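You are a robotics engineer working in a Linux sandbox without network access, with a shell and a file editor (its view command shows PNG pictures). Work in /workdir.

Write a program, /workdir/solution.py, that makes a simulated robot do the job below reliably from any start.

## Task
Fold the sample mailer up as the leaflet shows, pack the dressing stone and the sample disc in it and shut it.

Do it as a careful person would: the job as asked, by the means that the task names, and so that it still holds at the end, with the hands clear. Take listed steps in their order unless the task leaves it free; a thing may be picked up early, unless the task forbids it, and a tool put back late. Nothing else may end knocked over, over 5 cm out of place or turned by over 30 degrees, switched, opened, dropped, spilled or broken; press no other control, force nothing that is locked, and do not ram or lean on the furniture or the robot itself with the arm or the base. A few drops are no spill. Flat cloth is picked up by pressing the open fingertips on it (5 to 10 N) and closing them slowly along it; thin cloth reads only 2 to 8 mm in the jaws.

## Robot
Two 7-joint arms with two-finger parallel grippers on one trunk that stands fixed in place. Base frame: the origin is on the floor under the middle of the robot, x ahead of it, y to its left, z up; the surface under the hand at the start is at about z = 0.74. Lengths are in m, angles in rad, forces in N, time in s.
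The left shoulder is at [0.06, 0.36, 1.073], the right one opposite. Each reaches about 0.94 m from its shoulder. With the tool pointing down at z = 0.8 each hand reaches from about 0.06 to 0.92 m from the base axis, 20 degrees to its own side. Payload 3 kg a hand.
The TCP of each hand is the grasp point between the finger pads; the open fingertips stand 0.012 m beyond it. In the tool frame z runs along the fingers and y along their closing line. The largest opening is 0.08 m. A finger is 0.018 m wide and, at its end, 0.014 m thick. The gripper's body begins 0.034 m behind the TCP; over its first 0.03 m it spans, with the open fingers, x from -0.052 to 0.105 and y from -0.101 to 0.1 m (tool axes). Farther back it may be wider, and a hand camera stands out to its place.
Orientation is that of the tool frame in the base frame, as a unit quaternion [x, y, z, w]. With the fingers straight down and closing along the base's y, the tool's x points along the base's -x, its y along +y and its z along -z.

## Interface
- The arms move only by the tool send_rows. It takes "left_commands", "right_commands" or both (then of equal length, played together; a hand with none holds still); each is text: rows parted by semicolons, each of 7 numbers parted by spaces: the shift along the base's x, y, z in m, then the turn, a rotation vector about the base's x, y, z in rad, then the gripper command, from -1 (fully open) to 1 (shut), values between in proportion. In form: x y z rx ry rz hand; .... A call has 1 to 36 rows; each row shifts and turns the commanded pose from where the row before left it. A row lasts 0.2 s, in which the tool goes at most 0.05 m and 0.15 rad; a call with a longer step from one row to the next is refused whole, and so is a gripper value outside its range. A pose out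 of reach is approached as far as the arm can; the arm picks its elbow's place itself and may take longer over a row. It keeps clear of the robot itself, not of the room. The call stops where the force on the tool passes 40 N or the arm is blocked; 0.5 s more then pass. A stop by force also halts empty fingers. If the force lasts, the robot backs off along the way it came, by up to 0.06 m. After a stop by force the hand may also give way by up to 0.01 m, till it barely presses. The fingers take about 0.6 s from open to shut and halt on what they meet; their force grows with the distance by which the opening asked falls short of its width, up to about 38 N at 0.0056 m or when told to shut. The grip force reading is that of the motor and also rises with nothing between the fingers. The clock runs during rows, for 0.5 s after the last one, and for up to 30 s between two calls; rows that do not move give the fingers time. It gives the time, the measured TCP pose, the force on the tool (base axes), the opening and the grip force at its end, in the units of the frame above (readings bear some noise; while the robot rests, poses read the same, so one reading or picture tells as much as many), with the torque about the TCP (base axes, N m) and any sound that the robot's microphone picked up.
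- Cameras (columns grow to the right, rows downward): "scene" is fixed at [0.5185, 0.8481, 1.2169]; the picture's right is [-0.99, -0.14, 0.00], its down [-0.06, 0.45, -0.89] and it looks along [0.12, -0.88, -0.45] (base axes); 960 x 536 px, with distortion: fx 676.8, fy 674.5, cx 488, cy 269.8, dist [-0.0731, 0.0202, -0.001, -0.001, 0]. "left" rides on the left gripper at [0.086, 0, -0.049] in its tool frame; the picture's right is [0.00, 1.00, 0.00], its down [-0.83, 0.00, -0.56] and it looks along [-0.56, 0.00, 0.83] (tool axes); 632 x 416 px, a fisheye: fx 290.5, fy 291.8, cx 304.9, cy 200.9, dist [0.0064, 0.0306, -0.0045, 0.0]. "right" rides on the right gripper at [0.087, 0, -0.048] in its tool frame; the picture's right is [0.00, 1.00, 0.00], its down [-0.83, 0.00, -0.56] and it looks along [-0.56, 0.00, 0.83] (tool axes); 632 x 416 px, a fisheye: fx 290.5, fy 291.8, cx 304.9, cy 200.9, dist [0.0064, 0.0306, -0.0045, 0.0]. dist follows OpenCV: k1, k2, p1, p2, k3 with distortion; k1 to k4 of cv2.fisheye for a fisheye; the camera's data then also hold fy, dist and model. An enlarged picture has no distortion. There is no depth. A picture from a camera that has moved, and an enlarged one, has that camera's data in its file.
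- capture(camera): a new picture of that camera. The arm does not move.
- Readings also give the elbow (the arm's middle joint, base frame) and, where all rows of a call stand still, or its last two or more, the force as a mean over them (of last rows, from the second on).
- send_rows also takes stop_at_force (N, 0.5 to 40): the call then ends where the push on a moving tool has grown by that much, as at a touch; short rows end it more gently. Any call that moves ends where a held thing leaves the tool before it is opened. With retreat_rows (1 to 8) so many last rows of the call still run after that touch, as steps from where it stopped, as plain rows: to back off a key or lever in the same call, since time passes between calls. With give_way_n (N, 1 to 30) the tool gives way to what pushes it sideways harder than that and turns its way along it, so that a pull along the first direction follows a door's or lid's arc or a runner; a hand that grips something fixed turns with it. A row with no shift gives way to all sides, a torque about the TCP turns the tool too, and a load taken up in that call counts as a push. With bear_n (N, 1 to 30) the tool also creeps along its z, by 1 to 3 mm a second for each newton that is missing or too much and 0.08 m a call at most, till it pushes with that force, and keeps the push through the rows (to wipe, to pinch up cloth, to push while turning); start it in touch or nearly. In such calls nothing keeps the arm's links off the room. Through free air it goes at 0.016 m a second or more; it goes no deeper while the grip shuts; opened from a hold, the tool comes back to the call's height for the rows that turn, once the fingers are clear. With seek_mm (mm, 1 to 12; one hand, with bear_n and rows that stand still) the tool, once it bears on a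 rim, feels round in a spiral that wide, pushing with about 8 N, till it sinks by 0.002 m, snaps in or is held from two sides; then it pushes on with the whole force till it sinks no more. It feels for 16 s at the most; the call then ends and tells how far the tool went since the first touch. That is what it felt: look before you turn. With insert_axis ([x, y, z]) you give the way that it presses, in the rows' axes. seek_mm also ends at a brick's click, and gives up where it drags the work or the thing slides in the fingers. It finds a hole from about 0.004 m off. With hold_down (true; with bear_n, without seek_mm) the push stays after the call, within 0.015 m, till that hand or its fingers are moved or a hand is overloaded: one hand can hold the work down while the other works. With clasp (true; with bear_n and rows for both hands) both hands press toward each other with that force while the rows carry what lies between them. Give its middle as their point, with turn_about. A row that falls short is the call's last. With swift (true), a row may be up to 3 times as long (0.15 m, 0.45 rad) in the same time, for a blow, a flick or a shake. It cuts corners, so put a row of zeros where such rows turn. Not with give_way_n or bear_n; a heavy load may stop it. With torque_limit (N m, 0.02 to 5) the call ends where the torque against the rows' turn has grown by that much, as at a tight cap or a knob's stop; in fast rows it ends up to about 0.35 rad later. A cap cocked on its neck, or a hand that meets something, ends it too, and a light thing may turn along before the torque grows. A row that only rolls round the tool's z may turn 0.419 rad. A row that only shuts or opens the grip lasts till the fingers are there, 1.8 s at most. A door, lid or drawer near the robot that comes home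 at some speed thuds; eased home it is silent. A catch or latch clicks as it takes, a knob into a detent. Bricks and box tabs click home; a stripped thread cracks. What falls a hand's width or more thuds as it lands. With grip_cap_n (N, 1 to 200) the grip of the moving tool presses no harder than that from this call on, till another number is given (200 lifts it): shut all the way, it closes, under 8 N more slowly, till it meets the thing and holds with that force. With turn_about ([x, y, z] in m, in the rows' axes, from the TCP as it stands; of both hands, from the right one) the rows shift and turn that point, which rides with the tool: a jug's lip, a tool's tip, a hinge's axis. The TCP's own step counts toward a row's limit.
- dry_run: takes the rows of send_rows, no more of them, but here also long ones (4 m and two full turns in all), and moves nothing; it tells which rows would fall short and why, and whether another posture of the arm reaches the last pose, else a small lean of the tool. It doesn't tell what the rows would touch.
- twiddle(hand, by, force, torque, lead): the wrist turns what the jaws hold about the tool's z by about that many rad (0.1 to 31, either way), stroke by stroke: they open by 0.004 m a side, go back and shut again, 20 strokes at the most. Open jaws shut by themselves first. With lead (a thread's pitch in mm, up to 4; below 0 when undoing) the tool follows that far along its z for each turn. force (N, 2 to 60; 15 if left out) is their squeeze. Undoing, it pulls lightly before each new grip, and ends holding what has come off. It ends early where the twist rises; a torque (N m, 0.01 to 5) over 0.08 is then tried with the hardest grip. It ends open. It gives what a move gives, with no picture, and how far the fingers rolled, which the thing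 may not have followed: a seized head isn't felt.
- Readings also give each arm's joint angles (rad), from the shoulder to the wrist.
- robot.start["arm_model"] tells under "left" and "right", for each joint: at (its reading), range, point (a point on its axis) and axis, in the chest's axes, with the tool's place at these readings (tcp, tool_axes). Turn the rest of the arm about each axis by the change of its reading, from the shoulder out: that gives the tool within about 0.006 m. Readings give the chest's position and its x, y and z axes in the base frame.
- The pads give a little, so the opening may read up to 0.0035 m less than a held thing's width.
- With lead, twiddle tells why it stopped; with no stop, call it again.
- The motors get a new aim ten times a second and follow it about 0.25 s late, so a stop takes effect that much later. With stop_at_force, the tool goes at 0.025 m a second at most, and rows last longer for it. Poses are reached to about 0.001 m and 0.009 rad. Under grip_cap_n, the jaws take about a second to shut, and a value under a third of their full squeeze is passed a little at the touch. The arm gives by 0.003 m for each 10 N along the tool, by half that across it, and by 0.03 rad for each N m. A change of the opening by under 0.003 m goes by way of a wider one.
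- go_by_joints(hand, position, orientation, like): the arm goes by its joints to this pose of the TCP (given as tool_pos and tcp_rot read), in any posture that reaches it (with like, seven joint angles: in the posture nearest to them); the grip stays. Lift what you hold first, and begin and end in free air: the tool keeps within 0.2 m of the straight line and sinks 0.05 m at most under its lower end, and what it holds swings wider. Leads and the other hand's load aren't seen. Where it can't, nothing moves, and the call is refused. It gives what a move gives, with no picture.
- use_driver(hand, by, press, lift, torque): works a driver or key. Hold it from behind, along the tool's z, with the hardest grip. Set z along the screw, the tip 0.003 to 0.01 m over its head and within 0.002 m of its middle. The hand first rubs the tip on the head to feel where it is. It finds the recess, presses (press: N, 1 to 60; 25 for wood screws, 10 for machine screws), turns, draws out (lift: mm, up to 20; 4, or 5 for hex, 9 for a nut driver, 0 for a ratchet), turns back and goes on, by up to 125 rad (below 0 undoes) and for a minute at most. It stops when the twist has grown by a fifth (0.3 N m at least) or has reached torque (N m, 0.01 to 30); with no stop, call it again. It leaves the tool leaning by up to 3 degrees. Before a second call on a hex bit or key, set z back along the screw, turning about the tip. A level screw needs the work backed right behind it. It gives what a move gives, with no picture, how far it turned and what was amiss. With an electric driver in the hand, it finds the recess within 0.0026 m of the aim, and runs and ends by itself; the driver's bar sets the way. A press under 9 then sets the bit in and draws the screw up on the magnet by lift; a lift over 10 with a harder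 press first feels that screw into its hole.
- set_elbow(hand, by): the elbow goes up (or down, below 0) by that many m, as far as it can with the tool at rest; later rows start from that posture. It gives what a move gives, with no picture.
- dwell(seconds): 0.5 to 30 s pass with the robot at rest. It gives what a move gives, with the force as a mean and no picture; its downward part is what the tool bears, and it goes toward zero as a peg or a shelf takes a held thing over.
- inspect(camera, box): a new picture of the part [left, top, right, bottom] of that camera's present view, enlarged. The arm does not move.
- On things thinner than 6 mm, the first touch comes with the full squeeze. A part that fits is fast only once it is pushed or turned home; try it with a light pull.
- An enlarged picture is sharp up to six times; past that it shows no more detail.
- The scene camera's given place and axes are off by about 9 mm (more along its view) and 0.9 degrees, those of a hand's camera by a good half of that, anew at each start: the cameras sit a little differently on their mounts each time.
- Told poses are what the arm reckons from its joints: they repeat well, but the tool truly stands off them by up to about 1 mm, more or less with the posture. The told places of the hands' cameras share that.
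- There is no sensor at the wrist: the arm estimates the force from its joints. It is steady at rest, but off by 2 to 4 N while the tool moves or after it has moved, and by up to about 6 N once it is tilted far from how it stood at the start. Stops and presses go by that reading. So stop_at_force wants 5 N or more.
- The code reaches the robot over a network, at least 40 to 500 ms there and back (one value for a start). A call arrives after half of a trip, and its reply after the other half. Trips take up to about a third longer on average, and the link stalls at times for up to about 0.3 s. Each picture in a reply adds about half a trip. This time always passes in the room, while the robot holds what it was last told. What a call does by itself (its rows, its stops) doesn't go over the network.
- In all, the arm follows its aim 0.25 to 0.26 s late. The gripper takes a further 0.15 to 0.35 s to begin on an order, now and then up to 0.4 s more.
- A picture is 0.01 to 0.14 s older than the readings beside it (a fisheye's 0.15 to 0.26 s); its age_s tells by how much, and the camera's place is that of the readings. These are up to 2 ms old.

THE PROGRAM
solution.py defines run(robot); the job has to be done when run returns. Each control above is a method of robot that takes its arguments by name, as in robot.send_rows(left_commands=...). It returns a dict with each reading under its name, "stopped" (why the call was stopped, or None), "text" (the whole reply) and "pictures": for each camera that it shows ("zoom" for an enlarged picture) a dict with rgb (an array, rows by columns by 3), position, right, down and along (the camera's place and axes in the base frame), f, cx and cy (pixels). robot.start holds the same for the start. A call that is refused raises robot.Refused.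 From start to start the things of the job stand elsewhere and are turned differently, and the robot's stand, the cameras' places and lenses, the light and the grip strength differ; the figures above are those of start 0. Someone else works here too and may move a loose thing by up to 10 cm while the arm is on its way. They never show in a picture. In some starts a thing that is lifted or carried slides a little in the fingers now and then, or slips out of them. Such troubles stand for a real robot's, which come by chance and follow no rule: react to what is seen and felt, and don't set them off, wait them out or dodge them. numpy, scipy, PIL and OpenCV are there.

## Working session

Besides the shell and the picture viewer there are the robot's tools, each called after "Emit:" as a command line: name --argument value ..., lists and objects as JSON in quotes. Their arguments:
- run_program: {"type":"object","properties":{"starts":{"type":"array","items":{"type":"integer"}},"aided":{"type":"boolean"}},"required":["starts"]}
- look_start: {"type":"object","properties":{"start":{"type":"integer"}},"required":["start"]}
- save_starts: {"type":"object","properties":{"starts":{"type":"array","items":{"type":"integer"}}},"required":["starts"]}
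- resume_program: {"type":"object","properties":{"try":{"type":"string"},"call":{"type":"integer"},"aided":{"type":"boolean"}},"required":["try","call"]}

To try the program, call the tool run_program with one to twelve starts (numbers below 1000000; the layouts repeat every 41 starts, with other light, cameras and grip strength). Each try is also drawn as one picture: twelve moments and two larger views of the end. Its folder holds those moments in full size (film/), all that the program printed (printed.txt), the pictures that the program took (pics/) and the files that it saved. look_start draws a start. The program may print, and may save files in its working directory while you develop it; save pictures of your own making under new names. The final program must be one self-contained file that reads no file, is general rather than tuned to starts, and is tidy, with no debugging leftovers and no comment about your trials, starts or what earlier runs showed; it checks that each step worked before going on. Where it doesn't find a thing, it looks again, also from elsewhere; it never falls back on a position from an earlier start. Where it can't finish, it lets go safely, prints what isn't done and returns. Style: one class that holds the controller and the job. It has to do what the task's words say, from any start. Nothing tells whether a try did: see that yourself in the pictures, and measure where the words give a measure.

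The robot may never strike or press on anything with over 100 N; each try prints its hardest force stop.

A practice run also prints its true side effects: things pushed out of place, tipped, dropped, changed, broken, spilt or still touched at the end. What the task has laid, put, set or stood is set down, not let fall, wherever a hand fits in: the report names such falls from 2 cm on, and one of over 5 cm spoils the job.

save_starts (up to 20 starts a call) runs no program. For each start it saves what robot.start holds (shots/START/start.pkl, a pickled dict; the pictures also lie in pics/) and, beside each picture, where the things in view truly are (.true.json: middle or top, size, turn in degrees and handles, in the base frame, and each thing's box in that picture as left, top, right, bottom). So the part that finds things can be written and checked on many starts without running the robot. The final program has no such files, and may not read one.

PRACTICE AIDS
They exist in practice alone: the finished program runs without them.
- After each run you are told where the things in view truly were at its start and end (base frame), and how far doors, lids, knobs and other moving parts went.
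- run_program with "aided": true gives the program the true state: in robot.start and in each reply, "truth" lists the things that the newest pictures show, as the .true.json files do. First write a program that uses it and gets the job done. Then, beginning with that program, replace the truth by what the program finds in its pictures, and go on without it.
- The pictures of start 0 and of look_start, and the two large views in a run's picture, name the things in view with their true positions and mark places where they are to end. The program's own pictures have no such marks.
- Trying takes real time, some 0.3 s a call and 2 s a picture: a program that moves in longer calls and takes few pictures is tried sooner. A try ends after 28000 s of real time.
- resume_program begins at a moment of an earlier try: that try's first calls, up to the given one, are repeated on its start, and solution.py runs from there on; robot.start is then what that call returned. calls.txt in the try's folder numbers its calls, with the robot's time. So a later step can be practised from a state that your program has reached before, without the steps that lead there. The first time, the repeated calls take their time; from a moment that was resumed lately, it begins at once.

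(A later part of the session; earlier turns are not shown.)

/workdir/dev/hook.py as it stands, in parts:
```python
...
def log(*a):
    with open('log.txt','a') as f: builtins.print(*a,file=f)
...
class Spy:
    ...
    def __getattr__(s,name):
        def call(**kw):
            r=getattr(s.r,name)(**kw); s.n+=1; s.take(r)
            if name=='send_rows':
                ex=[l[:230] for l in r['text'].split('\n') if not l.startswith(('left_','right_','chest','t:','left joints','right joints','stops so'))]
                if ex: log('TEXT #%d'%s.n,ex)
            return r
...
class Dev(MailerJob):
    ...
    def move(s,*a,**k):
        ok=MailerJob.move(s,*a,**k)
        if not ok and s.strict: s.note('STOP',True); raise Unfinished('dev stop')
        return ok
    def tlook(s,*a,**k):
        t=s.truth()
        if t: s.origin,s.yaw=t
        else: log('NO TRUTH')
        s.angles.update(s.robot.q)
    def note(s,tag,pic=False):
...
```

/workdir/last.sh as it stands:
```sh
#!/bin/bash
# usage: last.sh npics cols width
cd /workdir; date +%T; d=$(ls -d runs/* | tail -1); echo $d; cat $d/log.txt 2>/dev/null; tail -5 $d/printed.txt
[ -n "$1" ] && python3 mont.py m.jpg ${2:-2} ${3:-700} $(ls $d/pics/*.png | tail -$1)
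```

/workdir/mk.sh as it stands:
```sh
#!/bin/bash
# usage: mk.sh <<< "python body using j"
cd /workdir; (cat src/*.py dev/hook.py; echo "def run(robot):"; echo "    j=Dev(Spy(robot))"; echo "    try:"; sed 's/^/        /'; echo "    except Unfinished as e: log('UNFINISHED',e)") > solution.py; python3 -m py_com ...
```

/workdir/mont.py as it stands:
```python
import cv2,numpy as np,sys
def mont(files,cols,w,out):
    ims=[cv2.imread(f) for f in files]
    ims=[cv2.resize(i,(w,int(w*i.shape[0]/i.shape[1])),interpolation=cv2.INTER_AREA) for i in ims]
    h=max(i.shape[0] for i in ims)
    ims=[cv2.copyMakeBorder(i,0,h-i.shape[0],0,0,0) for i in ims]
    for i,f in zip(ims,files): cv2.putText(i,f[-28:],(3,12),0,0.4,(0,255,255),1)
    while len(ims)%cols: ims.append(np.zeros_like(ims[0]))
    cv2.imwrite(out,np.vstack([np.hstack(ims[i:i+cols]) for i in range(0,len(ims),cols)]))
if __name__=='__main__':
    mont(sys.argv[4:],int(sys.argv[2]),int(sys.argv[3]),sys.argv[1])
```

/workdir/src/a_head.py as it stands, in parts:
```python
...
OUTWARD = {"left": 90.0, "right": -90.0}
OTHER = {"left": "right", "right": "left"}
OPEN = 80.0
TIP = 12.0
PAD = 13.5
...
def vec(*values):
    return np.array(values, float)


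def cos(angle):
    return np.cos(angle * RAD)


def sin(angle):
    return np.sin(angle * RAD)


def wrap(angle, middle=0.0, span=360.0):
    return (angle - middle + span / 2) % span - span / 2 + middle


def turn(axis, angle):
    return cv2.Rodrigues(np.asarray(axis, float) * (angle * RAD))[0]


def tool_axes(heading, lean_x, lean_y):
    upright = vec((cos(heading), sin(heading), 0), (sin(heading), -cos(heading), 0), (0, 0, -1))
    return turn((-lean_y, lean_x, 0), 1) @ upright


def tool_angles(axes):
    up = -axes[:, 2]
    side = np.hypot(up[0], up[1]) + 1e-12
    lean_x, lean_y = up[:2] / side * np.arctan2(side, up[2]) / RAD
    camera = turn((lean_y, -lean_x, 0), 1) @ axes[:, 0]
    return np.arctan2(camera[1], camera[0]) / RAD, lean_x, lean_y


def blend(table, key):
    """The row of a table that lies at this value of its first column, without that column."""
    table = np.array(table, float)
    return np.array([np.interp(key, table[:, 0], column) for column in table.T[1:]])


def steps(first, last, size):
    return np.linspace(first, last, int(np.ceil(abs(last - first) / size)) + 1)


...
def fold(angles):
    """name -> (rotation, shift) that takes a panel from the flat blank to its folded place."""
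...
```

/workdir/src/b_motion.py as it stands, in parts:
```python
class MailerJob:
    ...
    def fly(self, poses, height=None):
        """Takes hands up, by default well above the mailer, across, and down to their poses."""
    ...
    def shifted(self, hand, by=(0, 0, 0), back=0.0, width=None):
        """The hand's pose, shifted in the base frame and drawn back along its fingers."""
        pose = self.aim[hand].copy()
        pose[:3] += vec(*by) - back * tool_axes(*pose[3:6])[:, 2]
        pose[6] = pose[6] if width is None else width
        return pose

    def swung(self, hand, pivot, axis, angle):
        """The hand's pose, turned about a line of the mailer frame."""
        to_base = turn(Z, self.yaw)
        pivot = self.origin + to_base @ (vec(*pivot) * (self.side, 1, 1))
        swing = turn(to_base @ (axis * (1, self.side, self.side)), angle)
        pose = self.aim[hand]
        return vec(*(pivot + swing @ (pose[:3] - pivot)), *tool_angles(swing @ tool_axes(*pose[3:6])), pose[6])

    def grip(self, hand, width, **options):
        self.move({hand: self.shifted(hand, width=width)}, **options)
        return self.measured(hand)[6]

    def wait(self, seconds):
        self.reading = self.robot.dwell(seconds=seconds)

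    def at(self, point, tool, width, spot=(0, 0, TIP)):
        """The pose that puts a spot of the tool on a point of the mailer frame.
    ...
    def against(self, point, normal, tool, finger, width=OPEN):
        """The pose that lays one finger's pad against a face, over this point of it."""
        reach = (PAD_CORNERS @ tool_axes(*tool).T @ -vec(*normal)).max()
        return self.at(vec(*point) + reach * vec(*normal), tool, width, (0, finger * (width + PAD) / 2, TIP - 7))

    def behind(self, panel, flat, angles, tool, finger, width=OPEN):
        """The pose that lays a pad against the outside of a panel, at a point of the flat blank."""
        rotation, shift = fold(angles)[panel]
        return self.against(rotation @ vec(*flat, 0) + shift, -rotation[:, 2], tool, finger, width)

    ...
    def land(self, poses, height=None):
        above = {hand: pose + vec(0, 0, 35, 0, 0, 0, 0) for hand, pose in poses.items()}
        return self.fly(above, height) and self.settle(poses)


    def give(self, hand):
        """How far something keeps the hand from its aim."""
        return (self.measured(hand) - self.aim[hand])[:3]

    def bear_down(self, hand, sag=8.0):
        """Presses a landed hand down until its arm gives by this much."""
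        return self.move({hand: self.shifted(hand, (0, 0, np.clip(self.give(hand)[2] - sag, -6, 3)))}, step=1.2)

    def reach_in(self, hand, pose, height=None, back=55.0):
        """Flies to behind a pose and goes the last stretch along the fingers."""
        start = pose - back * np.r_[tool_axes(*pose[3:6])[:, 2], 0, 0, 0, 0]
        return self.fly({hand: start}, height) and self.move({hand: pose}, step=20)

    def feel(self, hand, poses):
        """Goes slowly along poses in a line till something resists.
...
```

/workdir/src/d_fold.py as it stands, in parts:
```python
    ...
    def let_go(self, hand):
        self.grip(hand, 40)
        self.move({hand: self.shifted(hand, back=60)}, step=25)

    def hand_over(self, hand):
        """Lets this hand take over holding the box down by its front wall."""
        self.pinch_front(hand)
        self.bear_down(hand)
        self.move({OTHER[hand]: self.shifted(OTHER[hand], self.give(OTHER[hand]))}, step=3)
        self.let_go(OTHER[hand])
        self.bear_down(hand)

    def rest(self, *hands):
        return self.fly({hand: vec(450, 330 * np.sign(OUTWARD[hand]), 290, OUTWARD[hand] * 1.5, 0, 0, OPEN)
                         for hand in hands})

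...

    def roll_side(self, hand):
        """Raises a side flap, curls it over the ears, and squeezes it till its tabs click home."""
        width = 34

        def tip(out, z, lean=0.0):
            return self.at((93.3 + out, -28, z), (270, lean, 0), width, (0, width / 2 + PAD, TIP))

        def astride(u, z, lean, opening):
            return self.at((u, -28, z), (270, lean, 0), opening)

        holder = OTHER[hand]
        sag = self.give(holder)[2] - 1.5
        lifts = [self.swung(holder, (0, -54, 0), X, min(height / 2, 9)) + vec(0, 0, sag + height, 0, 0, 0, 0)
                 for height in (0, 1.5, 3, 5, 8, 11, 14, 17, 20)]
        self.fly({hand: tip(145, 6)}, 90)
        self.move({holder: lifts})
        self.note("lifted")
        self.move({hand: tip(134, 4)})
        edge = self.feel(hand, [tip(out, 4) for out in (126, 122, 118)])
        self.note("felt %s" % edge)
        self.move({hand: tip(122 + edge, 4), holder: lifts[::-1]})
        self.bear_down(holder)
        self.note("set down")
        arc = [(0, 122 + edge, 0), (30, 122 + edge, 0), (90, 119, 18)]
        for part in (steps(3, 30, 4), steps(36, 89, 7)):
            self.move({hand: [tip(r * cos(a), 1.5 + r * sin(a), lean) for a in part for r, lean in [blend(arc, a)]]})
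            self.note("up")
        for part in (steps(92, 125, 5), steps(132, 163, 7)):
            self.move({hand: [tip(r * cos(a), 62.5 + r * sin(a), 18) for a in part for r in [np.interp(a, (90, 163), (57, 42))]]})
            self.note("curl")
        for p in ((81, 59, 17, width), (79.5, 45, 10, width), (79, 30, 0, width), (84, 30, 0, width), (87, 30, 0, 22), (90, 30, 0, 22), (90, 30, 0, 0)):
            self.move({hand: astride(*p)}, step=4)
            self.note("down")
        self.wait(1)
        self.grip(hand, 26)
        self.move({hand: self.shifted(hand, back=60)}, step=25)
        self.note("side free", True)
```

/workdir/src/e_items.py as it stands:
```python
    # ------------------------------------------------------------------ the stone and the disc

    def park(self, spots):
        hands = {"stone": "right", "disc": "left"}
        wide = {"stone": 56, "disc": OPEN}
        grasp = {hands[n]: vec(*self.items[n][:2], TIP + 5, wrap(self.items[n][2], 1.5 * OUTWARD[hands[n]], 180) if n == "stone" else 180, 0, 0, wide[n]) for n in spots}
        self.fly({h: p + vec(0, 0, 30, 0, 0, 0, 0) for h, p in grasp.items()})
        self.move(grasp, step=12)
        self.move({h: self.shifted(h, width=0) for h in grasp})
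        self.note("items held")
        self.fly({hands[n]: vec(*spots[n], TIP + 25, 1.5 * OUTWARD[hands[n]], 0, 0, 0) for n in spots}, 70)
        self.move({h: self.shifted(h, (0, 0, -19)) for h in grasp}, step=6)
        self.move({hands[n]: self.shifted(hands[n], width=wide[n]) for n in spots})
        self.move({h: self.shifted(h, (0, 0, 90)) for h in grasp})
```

```bash
cd /workdir && ./last.sh 2 2 700
```

```text
18:09:58
runs/042_start16
#7 held t=295 front=90 back=86 Rfe=94 Rbe~93 Lfe=94 Lbe=93 d=[ 0.5 -1.3] -0.1 tilt0 |l e=[-0.4 -0.8 -0.1] F=[ 0 -4 17] lw=2.7
#9 lifted t=302 front=75 back=85 Rfe=94 Rbe~93 d=[-0.4  1.8] -0.3 tilt6 lw=2.7
#12 felt -0.4708552748485316 t=306 front=76 back=85 Rfe=94 Rbe~93 d=[-4.1  1.1] -0.1 tilt6 |l e=[-3.9 -1.4 -6.5] F=[-6 -2  0] lw=2.7 |r e=[ 3.5 -0.3 -0.3] F=[ 9  0 -2]
#14 set down t=310 front=92 back=85 Rfe=94 Rbe~93 Rt=4 Ri=4 d=[-4. -0.] 0.1 tilt0 |l e=[-4.1 -0.1  7.2] F=[-10  -9  35] lw=3.1 |r e=[ 3.2 -0.1  0.1] F=[10  0 -2]
#15 up t=312 front=92 back=85 Rfe=94 Rbe~93 Ro=21 Rt=12 Ri=11 d=[-3.9 -0. ] 0.1 tilt0 |l e=[-3.9  0.1  7.2] F=[-9 -9 34] lw=3.1 |r e=[-0.1 -0.5  0.2] F=[ 5  0 -2]
#16 up t=314 front=92 back=85 Rfe=94 Rbe=93 Ro=82 Rt=8 Ri=7 d=[-3.7  0.1] -0.1 tilt0 |l e=[-3.6  0.1  7.1] F=[-8 -8 35] lw=2.7
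#17 curl t=316 front=91 back=85 Rfe=94 Rbe=93 Ro=90 Rt=21 Ri=13 d=[-3.3  0.5] -0.2 tilt0 |l e=[-3.2 -0.   7.2] F=[-8 -6 35] lw=2.7
#18 curl t=318 front=91 back=85 Rfe=94 Rbe=93 Ro=86 Rt=69 Ri=12 d=[-3.1  0.6] -0.1 tilt0 |l e=[-3.  -0.   7.1] F=[-8 -5 35] lw=2.7
#19 down t=319 front=91 back=85 Rfe=94 Rbe=93 Ro=86 Rt=84 Ri=11 d=[-3.   0.5] -0.1 tilt0 |l e=[-3.  -0.   7.1] F=[-7 -6 34] lw=2.7
#20 down t=320 front=91 back=85 Rfe=94 Rbe=93 Ro=90 Rt=95 Ri=30 d=[-3.   0.5] -0.1 tilt0 |l e=[-2.8 -0.   7. ] F=[-7 -6 34] lw=2.7
#21 down t=322 front=91 back=86 Rfe=90 Rbe=90 Ro=89 Rt=97 Ri=49 d=[-2.6  0.5] -0.2 tilt0 |l e=[-2.6 -0.   6.9] F=[-6 -5 35] lw=2.7
#22 down t=323 front=91 back=86 Rfe=89 Rbe=90 Ro=89 Rt=97 Ri=56 d=[-2.6  0.5] -0.1 tilt0 |l e=[-2.5  0.1  6.9] F=[-6 -6 33] lw=2.7
#23 down t=324 front=91 back=86 Rfe=89 Rbe=90 Ro=89 Rt=97 Ri=64 d=[-1.6  0.8] -0.3 tilt0 |l e=[-1.8  0.1  6.8] F=[-5 -6 34] lw=2.7 |r e=[-2.1 -0.5 -0.1] F=[-5  0 -3] rw=23.1
#24 down t=325 front=91 back=86 Rfe=89 Rbe=90 Ro=89 Rt=97 Ri=64 d=[-0.6  0.7] -0.5 tilt0 |l e=[-1.1  0.2  6.6] F=[-2 -5 34] lw=2.7 |r e=[-3.6 -0.8 -0. ] F=[-8  0 -3] rw=23.8
#25 down t=326 front=89 back=86 Rfe=90 Rbe=90 Ro=90 Rt=75 Ri=105 d=[1.2 1.8] -0.6 tilt0 |l e=[0.4 0.3 5.6] F=[ 0 -2 29] lw=2.7 rw=9.2
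#28 side free t=330 front=90 back=86 Rfe=90 Rbe=90 Ro=90 Rt=78 Ri=101 d=[1.2 1.8] -0.5 tilt0 |l e=[0.3 0.6 5.5] F=[ 0 -3 30] lw=2.7
```

View /workdir/m.jpg

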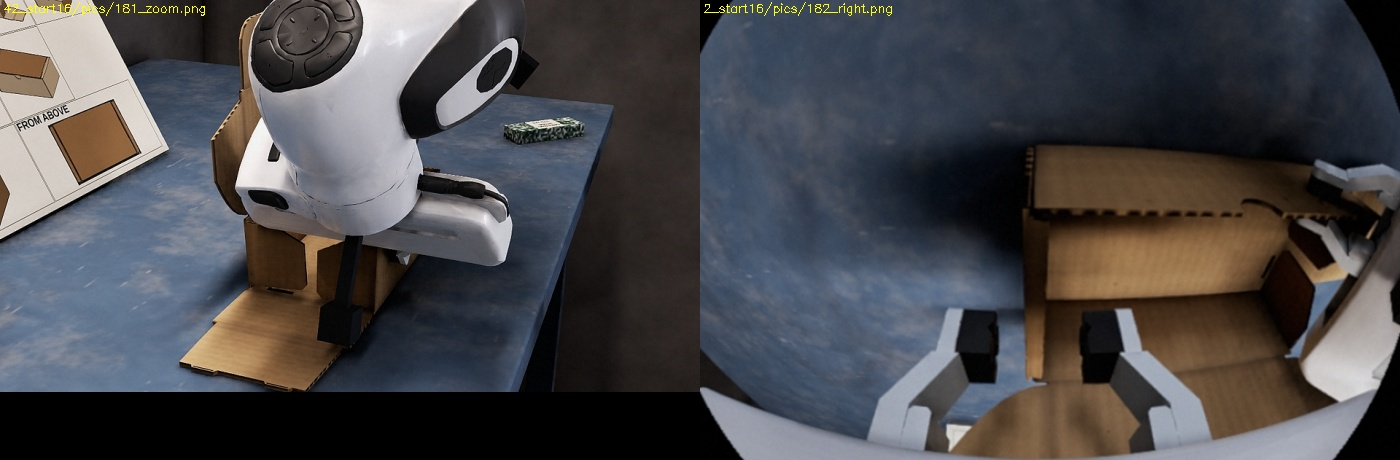

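```bash
cd /workdir; ls runs/042_start16 runs/042_start16/pics; tail -8 runs/042_start16/calls.txt
```

```text
runs/042_start16:
calls.txt
film
film.png
log.txt
pics
printed.txt
solution.py

runs/042_start16/pics:
150_scene.json
150_scene.png
180_scene.json
180_scene.png
181_zoom.json
181_zoom.png
182_right.json
182_right.png
139 324.7 s send_rows
140 325.8 s send_rows
141 327.4 s dwell
142 329.0 s send_rows
143 330.1 s send_rows
144 330.2 s capture
145 330.3 s inspect
146 330.4 s capture
```

```bash
cd /workdir && cat >> src/d_fold.py <<'E'
    def open_lid(self, hand):
        """Bends the lid back so that it stays out of the way of a hand over the box."""
        def push(bend):
            rotation, shift = fold({"back": 83, "lid": bend})["lid"]
            return self.at(rotation @ (25, 200, 3) + shift, (270, 0, np.interp(bend, (-60, 0), (0, -48))), 0, (-8.5, 0, TIP))

        self.fly({hand: push(16)}, 130)
        for part in (steps(12, -16, 4), steps(-20, -45, 5), steps(-50, -75, 5), steps(-80, -105, 5)):
            self.move({hand: [push(b) for b in part]})
            self.note("lid")
        self.wait(8)
        self.note("lid", True)
        self.move({hand: [push(b) for b in steps(-100, -40, 6)]})
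        self.note("lid free", True)

E
python3 - <<'E'
s=open('/workdir/dev/hook.py').read()
s=s.replace("if name=='send_rows':","if name in('send_rows','dwell'):")
open('/workdir/dev/hook.py','w').write(s)
E
./mk.sh <<'E'
j.robot.capture(camera='scene'); j.tlook(); j.aim['left'][6]=0; j.aim['left'][2]-=12.2; j.bear_down('left'); j.note('held')
j.hand_over('right'); j.note('swapped'); j.tlook()
j.quiet=[('front ear',1),('back ear',1),('outer',1),('top',1),('inner',1)]
j.roll_side('left'); j.robot.capture(camera='left'); j.quiet=[(w+' ear',s) for w in('front','back') for s in(1,-1)]; j.tlook()
log([k for k in j.reading]); log(j.reading['text'])
j.open_lid('left')
E
```

```text
(no output)
```

Emit:
resume_program --try "042_start16" --call 146 --aided true

```text
start 16: the program ran to its end; ended at 372 s after 24 calls; force stops 1, the hardest at 45 N; side effects: sample box front is still touched; sample box left inner is still touched; picture: runs/043_start16/film.png
truly, at the start (base frame, m): sample mailer middle [0.529, 0.054, 0.741], turned -108.0 degrees; dressing stone middle [0.575, -0.263, 0.748], turned 28.0 degrees; sample mailer inside top [0.533, 0.053, 0.743], turned -108.0 degrees; sample disc middle [0.755, 0.285, 0.748], turned 93.0 degrees; sample mailer right inner wall middle [0.471, -0.128, 0.741], turned to 0.0 degrees (shut 90.0, open 0.0); sample mailer right wall top middle [0.481, -0.096, 0.741], turned to 0.0 degrees (shut 90.0, open 0.0); sample mailer left front ear middle [0.485, 0.188, 0.741], turned to -0.0 degrees (shut 90.0, open 0.0); sample mailer right outer wall middle [0.492, -0.064, 0.741], turned to -0.0 degrees (shut 90.0, open 0.0); sample mailer right back ear middle [0.574, -0.079, 0.741], turned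 to 0.0 degrees (shut 90.0, open 0.0); sample mailer left wall top middle [0.577, 0.205, 0.741], turned to 0.0 degrees (shut 90.0, open 0.0); sample mailer left inner wall middle [0.588, 0.236, 0.741], turned to 0.0 degrees (shut 90.0, open 0.0); sample mailer left outer wall middle [0.567, 0.172, 0.741], turned to -0.0 degrees (shut 90.0, open 0.0); sample mailer right front ear middle [0.416, -0.029, 0.741], turned to -0.0 degrees (shut 90.0, open 0.0); sample mailer right lid wing middle [0.658, -0.096, 0.741], turned to 0.0 degrees (shut 90.0, open 0.0); sample mailer front wall middle [0.449, 0.08, 0.741], turned to 0.0 degrees (shut 90.0, open 0.0); sample mailer left back ear middle [0.643, 0.137, 0.741], turned to 0.0 degrees (shut 90.0, open 0.0)
truly, at the end (base frame, m): sample mailer middle [0.566, -0.002, 0.742], turned -91.0 degrees; dressing stone middle [0.46, -0.45, 0.748], turned 45.0 degrees; sample disc middle [0.46, 0.45, 0.748], turned 48.0 degrees; sample mailer left inner wall middle [0.567, 0.086, 0.803], turned to 6.9 degrees (shut 90.0, open 0.0); sample mailer left front ear middle [0.537, 0.087, 0.771], turned to 93.7 degrees (shut 90.0, open 0.0); sample mailer left wall top middle [0.568, 0.119, 0.795], turned to 101.8 degrees (shut 90.0, open 0.0); sample mailer front wall middle [0.512, -0.001, 0.772], turned to 90.1 degrees (shut 90.0, open 0.0); sample mailer left outer wall middle [0.568, 0.107, 0.768], turned to 59.5 degrees (shut 90.0, open 0.0); sample mailer right wall top middle [0.565, -0.092, 0.803], turned to 80.5 degrees (shut 90.0, open 0.0); sample mailer right inner wall middle [0.565, -0.088, 0.774], turned to 98.7 degrees (shut 90.0, open 0.0); sample mailer right outer wall middle [0.565, -0.096, 0.772], turned to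 89.6 degrees (shut 90.0, open 0.0); sample mailer left back ear middle [0.6, 0.085, 0.773], turned to 95.4 degrees (shut 90.0, open 0.0); sample mailer left lid wing middle [0.63, 0.101, 0.855], turned to 0.0 degrees (shut 90.0, open 0.0); sample mailer back wall middle [0.623, -0.003, 0.772], turned to 85.4 degrees (shut 90.0, open 0.0); sample mailer lid middle [0.628, -0.003, 0.855], turned to 0.6 degrees (shut 90.0, open 0.0); sample mailer right lid wing middle [0.626, -0.107, 0.855], turned to 1.3 degrees (shut 90.0, open 0.0)
truly, parts that move: sample mailer right inner wall turns from 90 (shut) to 0 (open) degrees: 0 at the start, 0 to 105.1 on the way, 98.7 at the end; sample mailer right wall top turns from 90 (shut) to 0 (open) degrees: 0 at the start, -0.4 to 97 on the way, 80.5 at the end; sample mailer left front ear turns from 90 (shut) to 0 (open) degrees: -0 at the start, -0 to 93.8 on the way, 93.7 at the end; sample mailer right outer wall turns from 90 (shut) to 0 (open) degrees: -0 at the start, -0 to 90.5 on the way, 89.6 at the end; sample mailer right back ear turns from 90 (shut) to 0 (open) degrees: 0 at the start, 0 to 93.3 on the way, 89.5 at the end; sample mailer left wall top turns from 90 (shut) to 0 (open) degrees: 0 at the start, 0 to 107.4 on the way, 101.8 at the end; sample mailer left inner wall turns from 90 (shut) to 0 (open) degrees: 0 at the start, -0.4 to 14.5 on the way, 6.9 at the end; sample mailer left outer wall turns from 90 (shut) to 0 (open) degrees: -0 at the start, -0 to 65.5 on the way, 59.5 at the end
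```

```bash
cd /workdir && ./last.sh 4 2 700
```

```text
18:15:22
runs/043_start16
#2 held t=332 front=90 back=86 Rfe=90 Ro=90 Rt=78 Ri=101 Lfe=94 Lbe=93 d=[-0.2 -0.1] 0.0 tilt0 |l e=[ 0.  -0.2  9.2] F=[ 1  2 20] lw=2.7
#10 swapped t=347 front=91 back=86 Rfe=90 Ro=90 Rt=79 Ri=100 Lfe=94 Lbe=93 d=[-1.2 -0.5] 0.4 tilt0 |r e=[0.2 0.9 8.1] F=[ 3 -5 20] rw=2.7
TEXT #12 ['heard: click, click']
#12 lifted t=354 front=88 back=85 Lfe=94 Lbe=93 d=[ 0.1 -2.6] -1.2 tilt6 rw=2.7
#14 felt 2.5494276591904357 t=357 front=88 back=85 Lfe=94 Lbe=93 d=[ 2.9 -2.2] -1.4 tilt6 |r e=[2.2 0.4 0.2] F=[ 7 -2 -4] rw=2.7
#16 set down t=361 front=90 back=85 Lfe=94 Lbe=93 Lo=4 Lt=4 Li=3 d=[1.9 1.1] -0.4 tilt0 |r e=[1.7 0.9 7.2] F=[ 7 -4 16] rw=2.7
#17 up t=363 front=90 back=85 Lfe=94 Lbe=93 Lo=20 Lt=11 Li=10 d=[2.  1.5] -0.5 tilt0 |r e=[1.4 1.1 7.3] F=[ 6 -3 16] rw=2.7
#18 up t=365 front=90 back=85 Lfe=94 Lbe=93 Lo=64 Lt=32 Li=14 d=[2.  1.6] -0.5 tilt0 |r e=[1.3 1.2 7.2] F=[ 6 -2 15] rw=2.7
#19 curl t=367 front=90 back=85 Lfe=94 Lbe=93 Lo=66 Lt=59 Li=14 d=[1.9 1.6] -0.5 tilt0 |r e=[1.3 1.2 7.2] F=[ 6 -2 16] rw=2.7
#20 curl t=369 front=90 back=85 Lfe=94 Lbe=93 Lo=60 Lt=100 Li=5 d=[1.8 1.6] -0.4 tilt0 |l e=[-2.3 -2.7  2.5] F=[-3 -3  5] |r e=[1.2 1.3 7.2] F=[ 6 -1 16] rw=2.7
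#21 down t=370 front=90 back=85 Lfe=94 Lbe=92 Lo=60 Lt=107 d=[1.9 1.6] -0.5 tilt0 |l e=[-3.2 -2.4  6.8] F=[-6 -6 16] |r e=[1.2 1.3 7.2] F=[ 6 -1 15] rw=2.7
TEXT #22 ['stopped in row 4 (left hand): the force on the tool passed its limit at 45 N (the readings are from after the stop); the commanded pose is now the measured one']
#22 STOP t=372 front=90 back=85 Lfe=94 Lbe=96 Lo=60 Lt=102 Li=7 d=[2. 3.] -0.7 tilt0 rw=2.7
UNFINISHED dev stop
```

```bash
cd /workdir && python3 - <<'E'
s=open('src/d_fold.py').read()
a=s.index('    def roll_side'); b=s.index('    def open_lid')
s=s[:a]+'''    def roll_side(self, hand):
        """Raises a side flap, curls it over the ears, and squeezes it till its tabs click home."""
        width = 58

        def tip(out, z, lean=0.0, depth=0.0):
            return self.at((93.3 + out, -28, z), (270, lean, 0), width, (0, width / 2 + PAD, TIP - depth))

        def astride(z, lean, opening):
            return self.at((90, -28, z), (270, lean, 0), opening)

        holder = OTHER[hand]
        sag = self.give(holder)[2] - 1.5
        lifts = [self.swung(holder, (0, -54, 0), X, min(height / 3, 6)) + vec(0, 0, sag + height, 0, 0, 0, 0)
                 for height in (0, 1.5, 3, 5, 8, 11, 14, 17, 19)]
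        self.fly({hand: tip(145, 4)}, 90)
        self.move({holder: lifts})
        self.note("lifted")
        self.move({hand: tip(134, 3)})
        edge = self.feel(hand, [tip(out, 3) for out in (126, 123, 120, 117)])
        self.note("felt %s" % edge)
        self.move({hand: tip(123 + edge, 3), holder: lifts[::-1]})
        self.bear_down(holder)
        self.note("set down")
        arc = [(6, 123.7 + edge, 0), (14, 124 + edge, 5), (30, 125 + edge, 20), (68, 125 + edge, 20), (89, 109, 20)]
        for part in (steps(7, 30, 3), steps(35, 68, 6), steps(72, 89, 4)):
            self.move({hand: [tip(r * cos(a), 2 + r * sin(a), lean, 12) for a in part for r, lean in [blend(arc, a)]]})
            self.note("up")
        for part in (steps(88, 125, 6), steps(132, 165, 8)):
            self.move({hand: [tip(r * cos(a), 62.5 + r * sin(a), 18) for a in part for r in [np.interp(a, (90, 165), (36, 47))]]})
            self.note("curl")
        for p in ((52, 10, width), (38, 0, width), (20, 0, width), (20, 0, 0), (20, 0, 12.6)):
            self.move({hand: astride(*p)}, step=4)
            self.note("down")
        for z in (16, 14, 12):
            self.move({hand: astride(z, 0, 12.6)}, step=1.2)
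            self.note("press")
        self.grip(hand, 26)
        self.move({hand: self.shifted(hand, back=60)}, step=25)
        self.note("side free")

'''+s[b:]
open('src/d_fold.py','w').write(s)
E
./mk.sh <<'E'
j.robot.capture(camera='scene'); j.tlook(); j.aim['right'][6]=0; j.aim['right'][2]-=8.1; j.side=-1
j.quiet=[(w+' ear',s) for w in('front','back') for s in(1,-1)]
j.roll_side('left'); j.robot.capture(camera='left'); j.tlook()
log([k for k in j.reading])
if j.angles['inner',-1]>80: j.open_lid('left')
E
```

```text
(no output)
```

Emit:
resume_program --try "043_start16" --call 156 --aided true

```text
start 16: the program ran to its end; ended at 406 s after 33 calls; force stops 0; side effects: sample box front is still touched; picture: runs/044_start16/film.png
truly, at the start (base frame, m): sample mailer middle [0.529, 0.054, 0.741], turned -108.0 degrees; dressing stone middle [0.575, -0.263, 0.748], turned 28.0 degrees; sample mailer inside top [0.533, 0.053, 0.743], turned -108.0 degrees; sample disc middle [0.755, 0.285, 0.748], turned 93.0 degrees; sample mailer right inner wall middle [0.471, -0.128, 0.741], turned to 0.0 degrees (shut 90.0, open 0.0); sample mailer right wall top middle [0.481, -0.096, 0.741], turned to 0.0 degrees (shut 90.0, open 0.0); sample mailer left front ear middle [0.485, 0.188, 0.741], turned to -0.0 degrees (shut 90.0, open 0.0); sample mailer right outer wall middle [0.492, -0.064, 0.741], turned to -0.0 degrees (shut 90.0, open 0.0); sample mailer right back ear middle [0.574, -0.079, 0.741], turned to 0.0 degrees (shut 90.0, open 0.0); sample mailer left wall top middle [0.577, 0.205, 0.741], turned to 0.0 degrees (shut 90.0, open 0.0); sample mailer left inner wall middle [0.588, 0.236, 0.741], turned to 0.0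 degrees (shut 90.0, open 0.0); sample mailer left outer wall middle [0.567, 0.172, 0.741], turned to -0.0 degrees (shut 90.0, open 0.0); sample mailer right front ear middle [0.416, -0.029, 0.741], turned to -0.0 degrees (shut 90.0, open 0.0); sample mailer right lid wing middle [0.658, -0.096, 0.741], turned to 0.0 degrees (shut 90.0, open 0.0); sample mailer front wall middle [0.449, 0.08, 0.741], turned to 0.0 degrees (shut 90.0, open 0.0); sample mailer left back ear middle [0.643, 0.137, 0.741], turned to 0.0 degrees (shut 90.0, open 0.0)
truly, at the end (base frame, m): sample mailer middle [0.566, 0.001, 0.742], turned -91.0 degrees; dressing stone middle [0.46, -0.45, 0.748], turned 45.0 degrees; sample disc middle [0.46, 0.45, 0.748], turned 48.0 degrees; sample mailer front wall middle [0.512, 0.002, 0.772], turned to 89.4 degrees (shut 90.0, open 0.0); sample mailer lid middle [0.679, 0.0, 0.816], turned to -67.5 degrees (shut 90.0, open 0.0); sample mailer right wall top middle [0.565, -0.089, 0.803], turned to 80.8 degrees (shut 90.0, open 0.0); sample mailer right inner wall middle [0.565, -0.085, 0.774], turned to 98.4 degrees (shut 90.0, open 0.0); sample mailer right outer wall middle [0.565, -0.092, 0.772], turned to 89.6 degrees (shut 90.0, open 0.0); sample mailer tuck flap middle [0.755, -0.001, 0.837], turned to 1.1 degrees (shut 90.0, open 0.0); sample mailer left lid wing middle [0.68, 0.104, 0.816], turned to 0.0 degrees (shut 90.0, open 0.0); sample mailer right back ear middle [0.6, -0.089, 0.773], turned to 89.8 degrees (shut 90.0, open 0.0); sample mailer back wall middle [0.624, 0.001, 0.772], turned to 82.6 degrees (shut 90.0, open 0.0); sample mailer left back ear middle [0.601, 0.091, 0.773], turned to 89.8 degrees (shut 90.0, open 0.0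); sample mailer right lid wing middle [0.678, -0.104, 0.816], turned to 1.2 degrees (shut 90.0, open 0.0); sample mailer left wall top middle [0.567, 0.091, 0.803], turned to 81.4 degrees (shut 90.0, open 0.0); sample mailer left inner wall middle [0.567, 0.088, 0.774], turned to 97.9 degrees (shut 90.0, open 0.0)
truly, parts that move: sample mailer right inner wall turns from 90 (shut) to 0 (open) degrees: 0 at the start, 0 to 101.3 on the way, 98.4 at the end; sample mailer right wall top turns from 90 (shut) to 0 (open) degrees: 0 at the start, 0 to 80.8 on the way, 80.8 at the end; sample mailer left front ear turns from 90 (shut) to 0 (open) degrees: -0 at the start, -0 to 93.9 on the way, 89.5 at the end; sample mailer right outer wall turns from 90 (shut) to 0 (open) degrees: -0 at the start, -0 to 89.6 on the way, 89.6 at the end; sample mailer right back ear turns from 90 (shut) to 0 (open) degrees: 0 at the start, 0 to 89.8 on the way, 89.8 at the end; sample mailer left wall top turns from 90 (shut) to 0 (open) degrees: 0 at the start, 0 to 96.3 on the way, 81.4 at the end; sample mailer left inner wall turns from 90 (shut) to 0 (open) degrees: 0 at the start, -0.1 to 104.9 on the way, 97.9 at the end; sample mailer left outer wall turns from 90 (shut) to 0 (open) degrees: -0 at the start, -0 to 90.6 on the way, 89.6 at the end
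```

```bash
cd /workdir && ./last.sh 2 2 700
```

```text
18:20:01
runs/044_start16
#3 lifted t=354 front=83 back=85 Ro=90 Rt=80 Ri=99 d=[0.5 1.8] 0.1 tilt2 rw=2.7
#5 felt 1.8524811621940735 t=357 front=83 back=85 Ro=90 Rt=80 Ri=99 d=[2.2 1.7] 0.0 tilt2 |r e=[ 1.4 -0.9  0.6] F=[ 6 -2 -4] rw=2.7
TEXT #6 ['heard: click, click']
#7 set down t=361 front=90 back=85 Ro=90 Rt=81 Ri=98 Lo=4 Lt=4 Li=3 d=[1.7 1.4] -0.1 tilt0 |r e=[1.4 0.4 7.4] F=[ 7 -4 16] rw=2.7
#8 up t=363 front=90 back=85 Ro=90 Rt=81 Ri=98 Lo=19 Lt=11 Li=10 d=[1.6 1.4] -0.1 tilt0 |r e=[1.3 0.6 7.3] F=[ 6 -3 16] rw=2.7
#9 up t=365 front=90 back=85 Ro=90 Rt=81 Ri=98 Lo=61 Lt=9 Li=8 d=[1.5 1.4] -0.2 tilt0 |r e=[1.3 0.7 7.3] F=[ 6 -1 14] rw=2.7
#10 up t=367 front=90 back=85 Ro=90 Rt=81 Ri=98 Lo=88 Lt=5 Li=5 d=[1.5 1.6] -0.2 tilt0 |r e=[1.1 0.7 7.2] F=[ 5 -2 16] rw=2.7
#11 curl t=369 front=90 back=85 Ro=90 Rt=81 Ri=98 Lo=91 Lt=22 Li=12 d=[1.6 1.9] -0.4 tilt0 |r e=[1.  0.8 7.2] F=[ 7 -2 16] rw=2.7
#12 curl t=371 front=90 back=85 Ro=90 Rt=81 Ri=98 Lo=90 Lt=68 Li=11 d=[1.5 1.9] -0.4 tilt0 |r e=[1.  0.8 7.2] F=[ 5 -2 16] rw=2.7
#13 down t=372 front=90 back=85 Ro=90 Rt=81 Ri=98 Lo=89 Lt=94 Li=10 d=[1.5 1.9] -0.4 tilt0 |r e=[0.9 0.8 7.2] F=[ 6 -3 17] rw=2.7
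#14 down t=373 front=90 back=85 Ro=90 Rt=81 Ri=98 Lo=90 Lt=95 Li=40 d=[1.6 1.9] -0.3 tilt0 |r e=[0.9 0.8 7.2] F=[ 6 -2 16] rw=2.7
#15 down t=375 front=90 back=85 Ro=90 Rt=81 Ri=98 Lo=89 Lt=96 Li=55 d=[1.5 1.9] -0.3 tilt0 |r e=[0.8 0.8 7.2] F=[ 6 -2 16] rw=2.7
#16 down t=376 front=89 back=85 Ro=90 Rt=81 Ri=98 Lo=90 Lt=75 Li=105 d=[-2.5  2.8] -0.1 tilt0 |l e=[-2.5  0.6  1.2] F=[-4 -1  5] lw=8.8 |r e=[-2.8  1.   7. ] F=[-1 -1 15] rw=3.1
#17 down t=378 front=89 back=85 Ro=90 Rt=81 Ri=98 Lo=90 Lt=77 Li=102 d=[-2.4  2.8] -0.0 tilt0 |r e=[-2.7  1.   7. ] F=[-1  0 14] rw=2.7
TEXT #18 ['heard: click, click']
#18 press t=379 front=89 back=85 Ro=90 Rt=81 Ri=98 Lo=90 Lt=80 Li=99 d=[-2.4  2.8] -0.0 tilt0 |l e=[-0.6  0.5  2.8] F=[-1 -1  8] |r e=[-2.7  1.   7. ] F=[-2  0 13] rw=2.7
#19 press t=380 front=89 back=85 Ro=90 Rt=81 Ri=98 Lo=90 Lt=80 Li=99 d=[-2.4  2.8] -0.0 tilt0 |l e=[-0.2  0.6  4.7] F=[-2 -2 12] |r e=[-2.6  1.   7. ] F=[-2  1 13] rw=2.7
#20 press t=381 front=89 back=85 Ro=90 Rt=81 Ri=98 Lo=90 Lt=81 Li=98 d=[-2.4  2.9] -0.1 tilt0 |l e=[0.2 0.7 6.4] F=[-4 -5 15] lw=13.9 |r e=[-2.6  1.   7. ] F=[-2  1 13] rw=2.7
#22 side free t=384 front=89 back=85 Ro=90 Rt=81 Ri=98 Lo=90 Lt=81 Li=98 d=[-1.8  3. ] -0.3 tilt0 |r e=[-2.4  1.1  7. ] F=[-1  0 12] rw=2.7
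['stopped', 'text', 't', 'left_tool_pos', 'left_tcp_rot', 'left_ft_force', 'left_ft_torque', 'left_width', 'left_grasp_force', 'left_joint angles', 'left_elbow', 'right_tool_pos', 'right_tcp_rot', 'right_ft_force', 'right_ft_torque', 'right_width', 'right_grasp_force', 'right_joint angles', 'right_elbow', "left joints allow a turn about the tool's z of", 'chest position', 'chest axes', 'truth', 'pictures']
#25 lid t=389 front=90 back=83 lid=-15 Ro=90 Rt=81 Ri=98 Lo~90 Lt=81 Li=98 d=[0.5 0.7] -0.2 tilt0 |l e=[ 0.  -0.2 -0.2] F=[ 1 -5  0] |r e=[-2.3  1.4  7. ] F=[-2  0 14] rw=2.7
#26 lid t=391 front=90 back=83 lid=-44 Ro=90 Rt=81 Ri=98 Lo~90 Lt=81 Li~98 d=[0.5 0.7] -0.3 tilt0 |r e=[-1.9  1.5  7.2] F=[ 0  1 14] rw=2.7
#27 lid t=393 front=89 back=83 lid=-74 Ro=90 Rt=81 Ri=98 Lo~90 Lt=81 Li~98 d=[0.4 0.5] -0.3 tilt0 |r e=[-1.9  1.4  7.1] F=[-1  1 14] rw=2.7
#28 lid t=394 front=89 back=83 lid=-107 Ro=90 Rt=81 Ri=98 Lo~90 Lt=81 Li=98 d=[0.5 0.5] -0.3 tilt0 |l e=[-0.5  1.1  3.3] F=[-1 -1  8] |r e=[-1.8  1.4  7.1] F=[-1  1 14] rw=2.7
#29 lid t=403 front=89 back=83 lid=-107 Ro=90 Rt=81 Ri=98 Lo~90 Lt=81 Li=98 d=[0.7 0.1] -0.4 tilt0 |l e=[-0.3  1.   3.2] F=[-2 -1  8] |r e=[-1.6  1.3  7.1] F=[ 0  1 14] rw=2.7
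#32 lid free t=406 front=89 back=83 lid=-68 Ro=90 Rt=81 Ri=98 Lo~90 Lt=81 Li~98 d=[ 0.7 -0.2] -0.2 tilt0 |r e=[-1.5  1.2  7.1] F=[ 1  1 14] rw=3.1
```

```bash
cd /workdir
python3 - <<'E'
s=open('src/d_fold.py').read()
s=s[:s.index('    def open_lid')]
open('src/d_fold.py','w').write(s)
E
cat >> src/e_items.py <<'E'
    def pack(self, name):
        hand, wide, width, spot, heading = {"stone": ("right", 56, 32, (26, 1, 20.5), 37),
                                            "disc": ("left", OPEN, 56, (-30, 21, 21.5), 270)}[name]
        self.side = 1
        goal = self.at(spot, (heading, 0, 0), 0)
        turned = wrap(self.items[name][2], goal[3], 180) if name == "stone" else goal[3]
        self.reach_in(hand, vec(*self.items[name][:2], TIP + 7, turned, 0, 0, wide), 130, 30)
        self.grip(hand, 0)
        self.note("held")
        beside = goal + vec(0, 190 * np.sign(OUTWARD[hand]), 10, 0, 0, 0, 0)
        rise = vec(0, 0, 62, 0, 0, 0, 0)
        self.move({hand: [self.shifted(hand, (0, 0, 24)), beside, beside + rise, goal + rise]}, step=30)
        self.note("above")
        self.move({hand: goal}, step=7)
        self.note("down", True)
        self.grip(hand, width + 4)
        self.move({hand: self.shifted(hand, (0, 0, 90))}, step=15)
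        self.robot.capture(camera=hand)
        self.note("packed %s" % [(turn(Z, -self.yaw) @ (1000 * vec(*t["centre"]) - self.origin), t["yaw"] - self.yaw) for n, t in self.robot.T.items() if name in n])

E
cat > src/f_shut.py <<'E'
    # ------------------------------------------------------------------ the lid

    def on_lid(self, slope, u, along, above=0.0):
        """The point that far along the lid from its hinge and above its inner side, with the lid at this slope."""
        hinge = vec(u, 54 + 61 * cos(self.angles["back"]), 1.5 + 61 * sin(self.angles["back"]))
        return hinge + turn(X, slope) @ (0, along, above)

    def open_lid(self, hand):
        """Takes the lid by its tuck flap and lays it back, which creases the flap too."""
        def pinch(slope, bend, width=0):
            point = self.on_lid(slope, 35, 104.6 + 32 * cos(bend), 32 * sin(bend))
            return self.at(point, (0, 0, 90 - slope - bend), width, (0, 0, 0))

        upright = self.angles["back"]
        self.reach_in(hand, pinch(upright, 0, 64), 240, 50)
        self.grip(hand, 0)
        self.note("pinched")
        self.angles["back"] = 83
        self.move({hand: [pinch(upright, bend) for bend in steps(0, 25, 4)]})
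        self.note("tuck")
        for part in (steps(upright, 60, 4), steps(55, -22, 7)):
            self.move({hand: [pinch(a, np.interp(a, (-22, upright), (112, 25))) for a in part]})
            self.note("lid")
        self.wait(6)
        self.move({hand: [pinch(a, np.interp(a, (-22, 14), (112, 68))) for a in steps(-22, 14, 7)]})
        self.let_go(hand)
        self.note("lid free", True)

    def fold_wing(self, hand):
        """Bends a wing of the laid-back lid up, then presses it far past square, so that it stays about square."""
        slope = self.angles["back"] + self.angles["lid"]

        def pinch(angle, width=0):
            tool = tool_angles(turn(X, slope) @ tool_axes(270, 90 - angle, 0))
            return self.at(self.on_lid(slope, 82 + 36 * cos(angle), 66, 36 * sin(angle)), tool, width, (0, 0, 0))

        def push(angle):
            angles = {"back": 83, "lid": np.interp(angle, (95, 145), (slope, -34)) - 83, ("wing", 1): angle}
            return self.behind(("wing", 1), (122, 188), angles, (270, np.interp(angle, (50, 100), (42, 25)), 0), -1)

        self.reach_in(hand, pinch(26, 66), 150, 45)
        self.note("astride")
        self.grip(hand, 0)
        self.note("pinched")
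        self.move({hand: [pinch(a) for a in (*steps(30, 105, 7), *steps(98, 60, 7))]})
        self.grip(hand, OPEN)
        self.note("bent")
        for part in (steps(55, 100, 9), steps(105, 140, 5), steps(144, 160, 4)):
            self.move({hand: [push(a) for a in part]}, step=12)
            self.note("wing")
        self.wait(5)
        self.note("wing", True)
        self.move({hand: [push(a) for a in steps(150, 72, 8)]})
        self.move({hand: self.shifted(hand, (0, 0, 20), back=45)}, step=25)
        self.note("wing free")

    def raise_lid(self, hand):
        """Swings the lid over the box till its wings are inside."""
        holder = OTHER[hand]

        def push(slope, u=None):
            depth, lean = blend([(45, 73, 58), (90, 66, 55)], slope)
            return self.against(self.on_lid(slope, (u or depth) + 5, 84, -1.5), turn(X, slope) @ -Z, (0, lean, 0), 1, 0)

        start = self.angles["back"] + self.angles["lid"] - 8
        self.land({holder: self.at((-90, -35, 62.5), (180, -50, 0), 0, (8.5, 0, TIP))}, 120)
        self.bear_down(holder, 6)
        self.fly({hand: push(start, 110)}, 150)
        self.move({hand: push(start)}, step=12)
        self.note("under", True)
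        for part in (steps(start, 60, 6), steps(66, 90, 6), steps(95, 114, 6)):
            self.move({hand: [push(a) for a in part]})
            self.note("lid")
        self.move({holder: self.shifted(holder, (0, 0, 8), back=60)}, step=15)
        self.note("alone", True)
        for part in (steps(118, 135, 4), steps(138, 156, 4)):
            self.move({hand: [push(a) for a in part]})
            self.note("lid")
        self.wait(4)
        self.move({hand: [push(a) for a in steps(150, 102, 7)] + [push(102, 130)]}, step=20)
        self.note("lid free", True)

E
./mk.sh <<'E'
j.robot.capture(camera='scene'); j.tlook(); j.aim['right'][6]=0; j.aim['right'][2]-=7; j.side=-1
j.quiet=[(w,s) for w in('front ear','back ear','outer','top','inner') for s in(1,-1)]
j.hand_over('left'); j.tlook(); j.open_lid('right'); j.tlook()
j.items={'stone':vec(460,-450,45),'disc':vec(460,450,0)}
j.pack('stone'); j.rest('right'); j.bear_down('left',3); j.bear_down('left',0); j.let_go('left'); j.robot.capture(camera='scene'); j.tlook(); j.pack('disc'); j.rest('left')
E
```

```text
(no output)
```

Emit:
resume_program --try "044_start16" --call 179 --aided true

```text
start 16: the program ran to its end; ended at 433 s after 26 calls; force stops 0; side effects: sample box front is still touched; picture: runs/045_start16/film.png
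truly, at the start (base frame, m): sample mailer middle [0.529, 0.054, 0.741], turned -108.0 degrees; dressing stone middle [0.575, -0.263, 0.748], turned 28.0 degrees; sample mailer inside top [0.533, 0.053, 0.743], turned -108.0 degrees; sample disc middle [0.755, 0.285, 0.748], turned 93.0 degrees; sample mailer right inner wall middle [0.471, -0.128, 0.741], turned to 0.0 degrees (shut 90.0, open 0.0); sample mailer right wall top middle [0.481, -0.096, 0.741], turned to 0.0 degrees (shut 90.0, open 0.0); sample mailer left front ear middle [0.485, 0.188, 0.741], turned to -0.0 degrees (shut 90.0, open 0.0); sample mailer right outer wall middle [0.492, -0.064, 0.741], turned to -0.0 degrees (shut 90.0, open 0.0); sample mailer right back ear middle [0.574, -0.079, 0.741], turned to 0.0 degrees (shut 90.0, open 0.0); sample mailer left wall top middle [0.577, 0.205, 0.741], turned to 0.0 degrees (shut 90.0, open 0.0); sample mailer left inner wall middle [0.588, 0.236, 0.741], turned to 0.0 degrees (shut 90.0, open 0.0); sample mailer left outer wall middle [0.567, 0.172, 0.741], turned to -0.0 degrees (shut 90.0, open 0.0); sample mailer right front ear middle [0.416, -0.029, 0.741], turned to -0.0 degrees (shut 90.0, open 0.0); sample mailer right lid wing middle [0.658, -0.096, 0.741], turned to 0.0 degrees (shut 90.0, open 0.0); sample mailer front wall middle [0.449, 0.08, 0.741], turned to 0.0 degrees (shut 90.0, open 0.0); sample mailer left back ear middle [0.643, 0.137, 0.741], turned to 0.0 degrees (shut 90.0, open 0.0)
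truly, at the end (base frame, m): sample mailer middle [0.568, 0.001, 0.742], turned -90.0 degrees; dressing stone middle [0.482, -0.4, 0.748], turned 62.0 degrees; sample mailer front wall middle [0.514, 0.002, 0.772], turned to 90.3 degrees (shut 90.0, open 0.0); sample mailer left wall top middle [0.569, 0.092, 0.803], turned to 81.4 degrees (shut 90.0, open 0.0); sample mailer left inner wall middle [0.569, 0.088, 0.774], turned to 97.8 degrees (shut 90.0, open 0.0); sample mailer left outer wall middle [0.569, 0.095, 0.772], turned to 89.6 degrees (shut 90.0, open 0.0); sample mailer left back ear middle [0.601, 0.091, 0.773], turned to 89.6 degrees (shut 90.0, open 0.0); sample mailer back wall middle [0.625, 0.001, 0.772], turned to 85.1 degrees (shut 90.0, open 0.0); sample mailer right inner wall middle [0.568, -0.085, 0.774], turned to 98.4 degrees (shut 90.0, open 0.0); sample mailer right wall top middle [0.567, -0.089, 0.803], turned to 80.8 degrees (shut 90.0, open 0.0); sample mailer right outer wall middle [0.567, -0.092, 0.772], turned to 89.6 degrees (shut 90.0, open 0.0); sample mailer left lid wing middle [0.677, 0.105, 0.822], turned to 0.0 degrees (shut 90.0, open 0.0); sample mailer right back ear middle [0.6, -0.089, 0.773], turned to 89.6 degrees (shut 90.0, open 0.0); sample mailer lid middle [0.676, 0.001, 0.821], turned to -64.2 degrees (shut 90.0, open 0.0); sample mailer right lid wing middle [0.676, -0.104, 0.822], turned to 1.2 degrees (shut 90.0, open 0.0); sample mailer tuck flap middle [0.727, 0.0, 0.867], turned to 64.6 degrees (shut 90.0, open 0.0)
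truly, parts that move: sample mailer right inner wall turns from 90 (shut) to 0 (open) degrees: 0 at the start, 0 to 99.9 on the way, 98.4 at the end; sample mailer right wall top turns from 90 (shut) to 0 (open) degrees: 0 at the start, 0 to 80.8 on the way, 80.8 at the end; sample mailer left front ear turns from 90 (shut) to 0 (open) degrees: -0 at the start, -0 to 93.9 on the way, 89.5 at the end; sample mailer right outer wall turns from 90 (shut) to 0 (open) degrees: -0 at the start, -0 to 89.6 on the way, 89.6 at the end; sample mailer right back ear turns from 90 (shut) to 0 (open) degrees: 0 at the start, 0 to 89.8 on the way, 89.6 at the end; sample mailer left wall top turns from 90 (shut) to 0 (open) degrees: 0 at the start, 0 to 96.3 on the way, 81.4 at the end; sample mailer left inner wall turns from 90 (shut) to 0 (open) degrees: 0 at the start, -0.1 to 104.9 on the way, 97.8 at the end; sample mailer left outer wall turns from 90 (shut) to 0 (open) degrees: -0 at the start, -0 to 90.6 on the way, 89.6 at the end
```

```bash
cd /workdir && ./last.sh 6 3 560
```

```text
18:27:25
runs/045_start16
#12 pinched t=405 front=90 back=85 d=[0.2 0.3] 0.2 tilt0 |l e=[-0.   1.4  7.5] F=[-1 -5 19] lw=2.7 rw=2.7
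#13 tuck t=408 front=90 back=85 tuck=22 d=[0.6 1. ] -0.1 tilt0 |l e=[0.3 2.  7.6] F=[ 0 -3 18] lw=2.7 rw=2.7
#14 lid t=410 front=90 back=83 lid=-20 tuck=41 d=[0.5 1. ] -0.1 tilt0 |l e=[0.3 2.1 7.6] F=[ 0 -2 19] lw=2.7 |r e=[ 2.1 -2.4  2.8] F=[ 3 -3  4] rw=2.7
#15 lid t=413 front=90 back=83 lid=-104 tuck=112 d=[ 1.1 -0.1] -0.6 tilt0 |l e=[0.3 1.6 7.6] F=[-1 -4 20] lw=2.7 rw=2.7
#19 lid free t=424 front=90 back=85 lid=-64 tuck=65 d=[0.5 0.8] 0.1 tilt0 |l e=[0.3 1.8 7.6] F=[-1 -5 18] lw=3.1
#24 held t=430 front=90 back=85 lid=-64 tuck~65 d=[-0.1  0.2] -0.1 tilt0 |l e=[0.3 2.  7.5] F=[-1 -3 20] lw=3.1 rw=31.6
TEXT #25 ['stopped in row 10 (right hand): the held thing left the tool; the commanded pose is now the measured one']
#25 STOP t=433 front=90 back=85 lid=-64 tuck~65 d=[-0.6  0.1] -0.0 tilt0 lw=3.1
UNFINISHED dev stop
```

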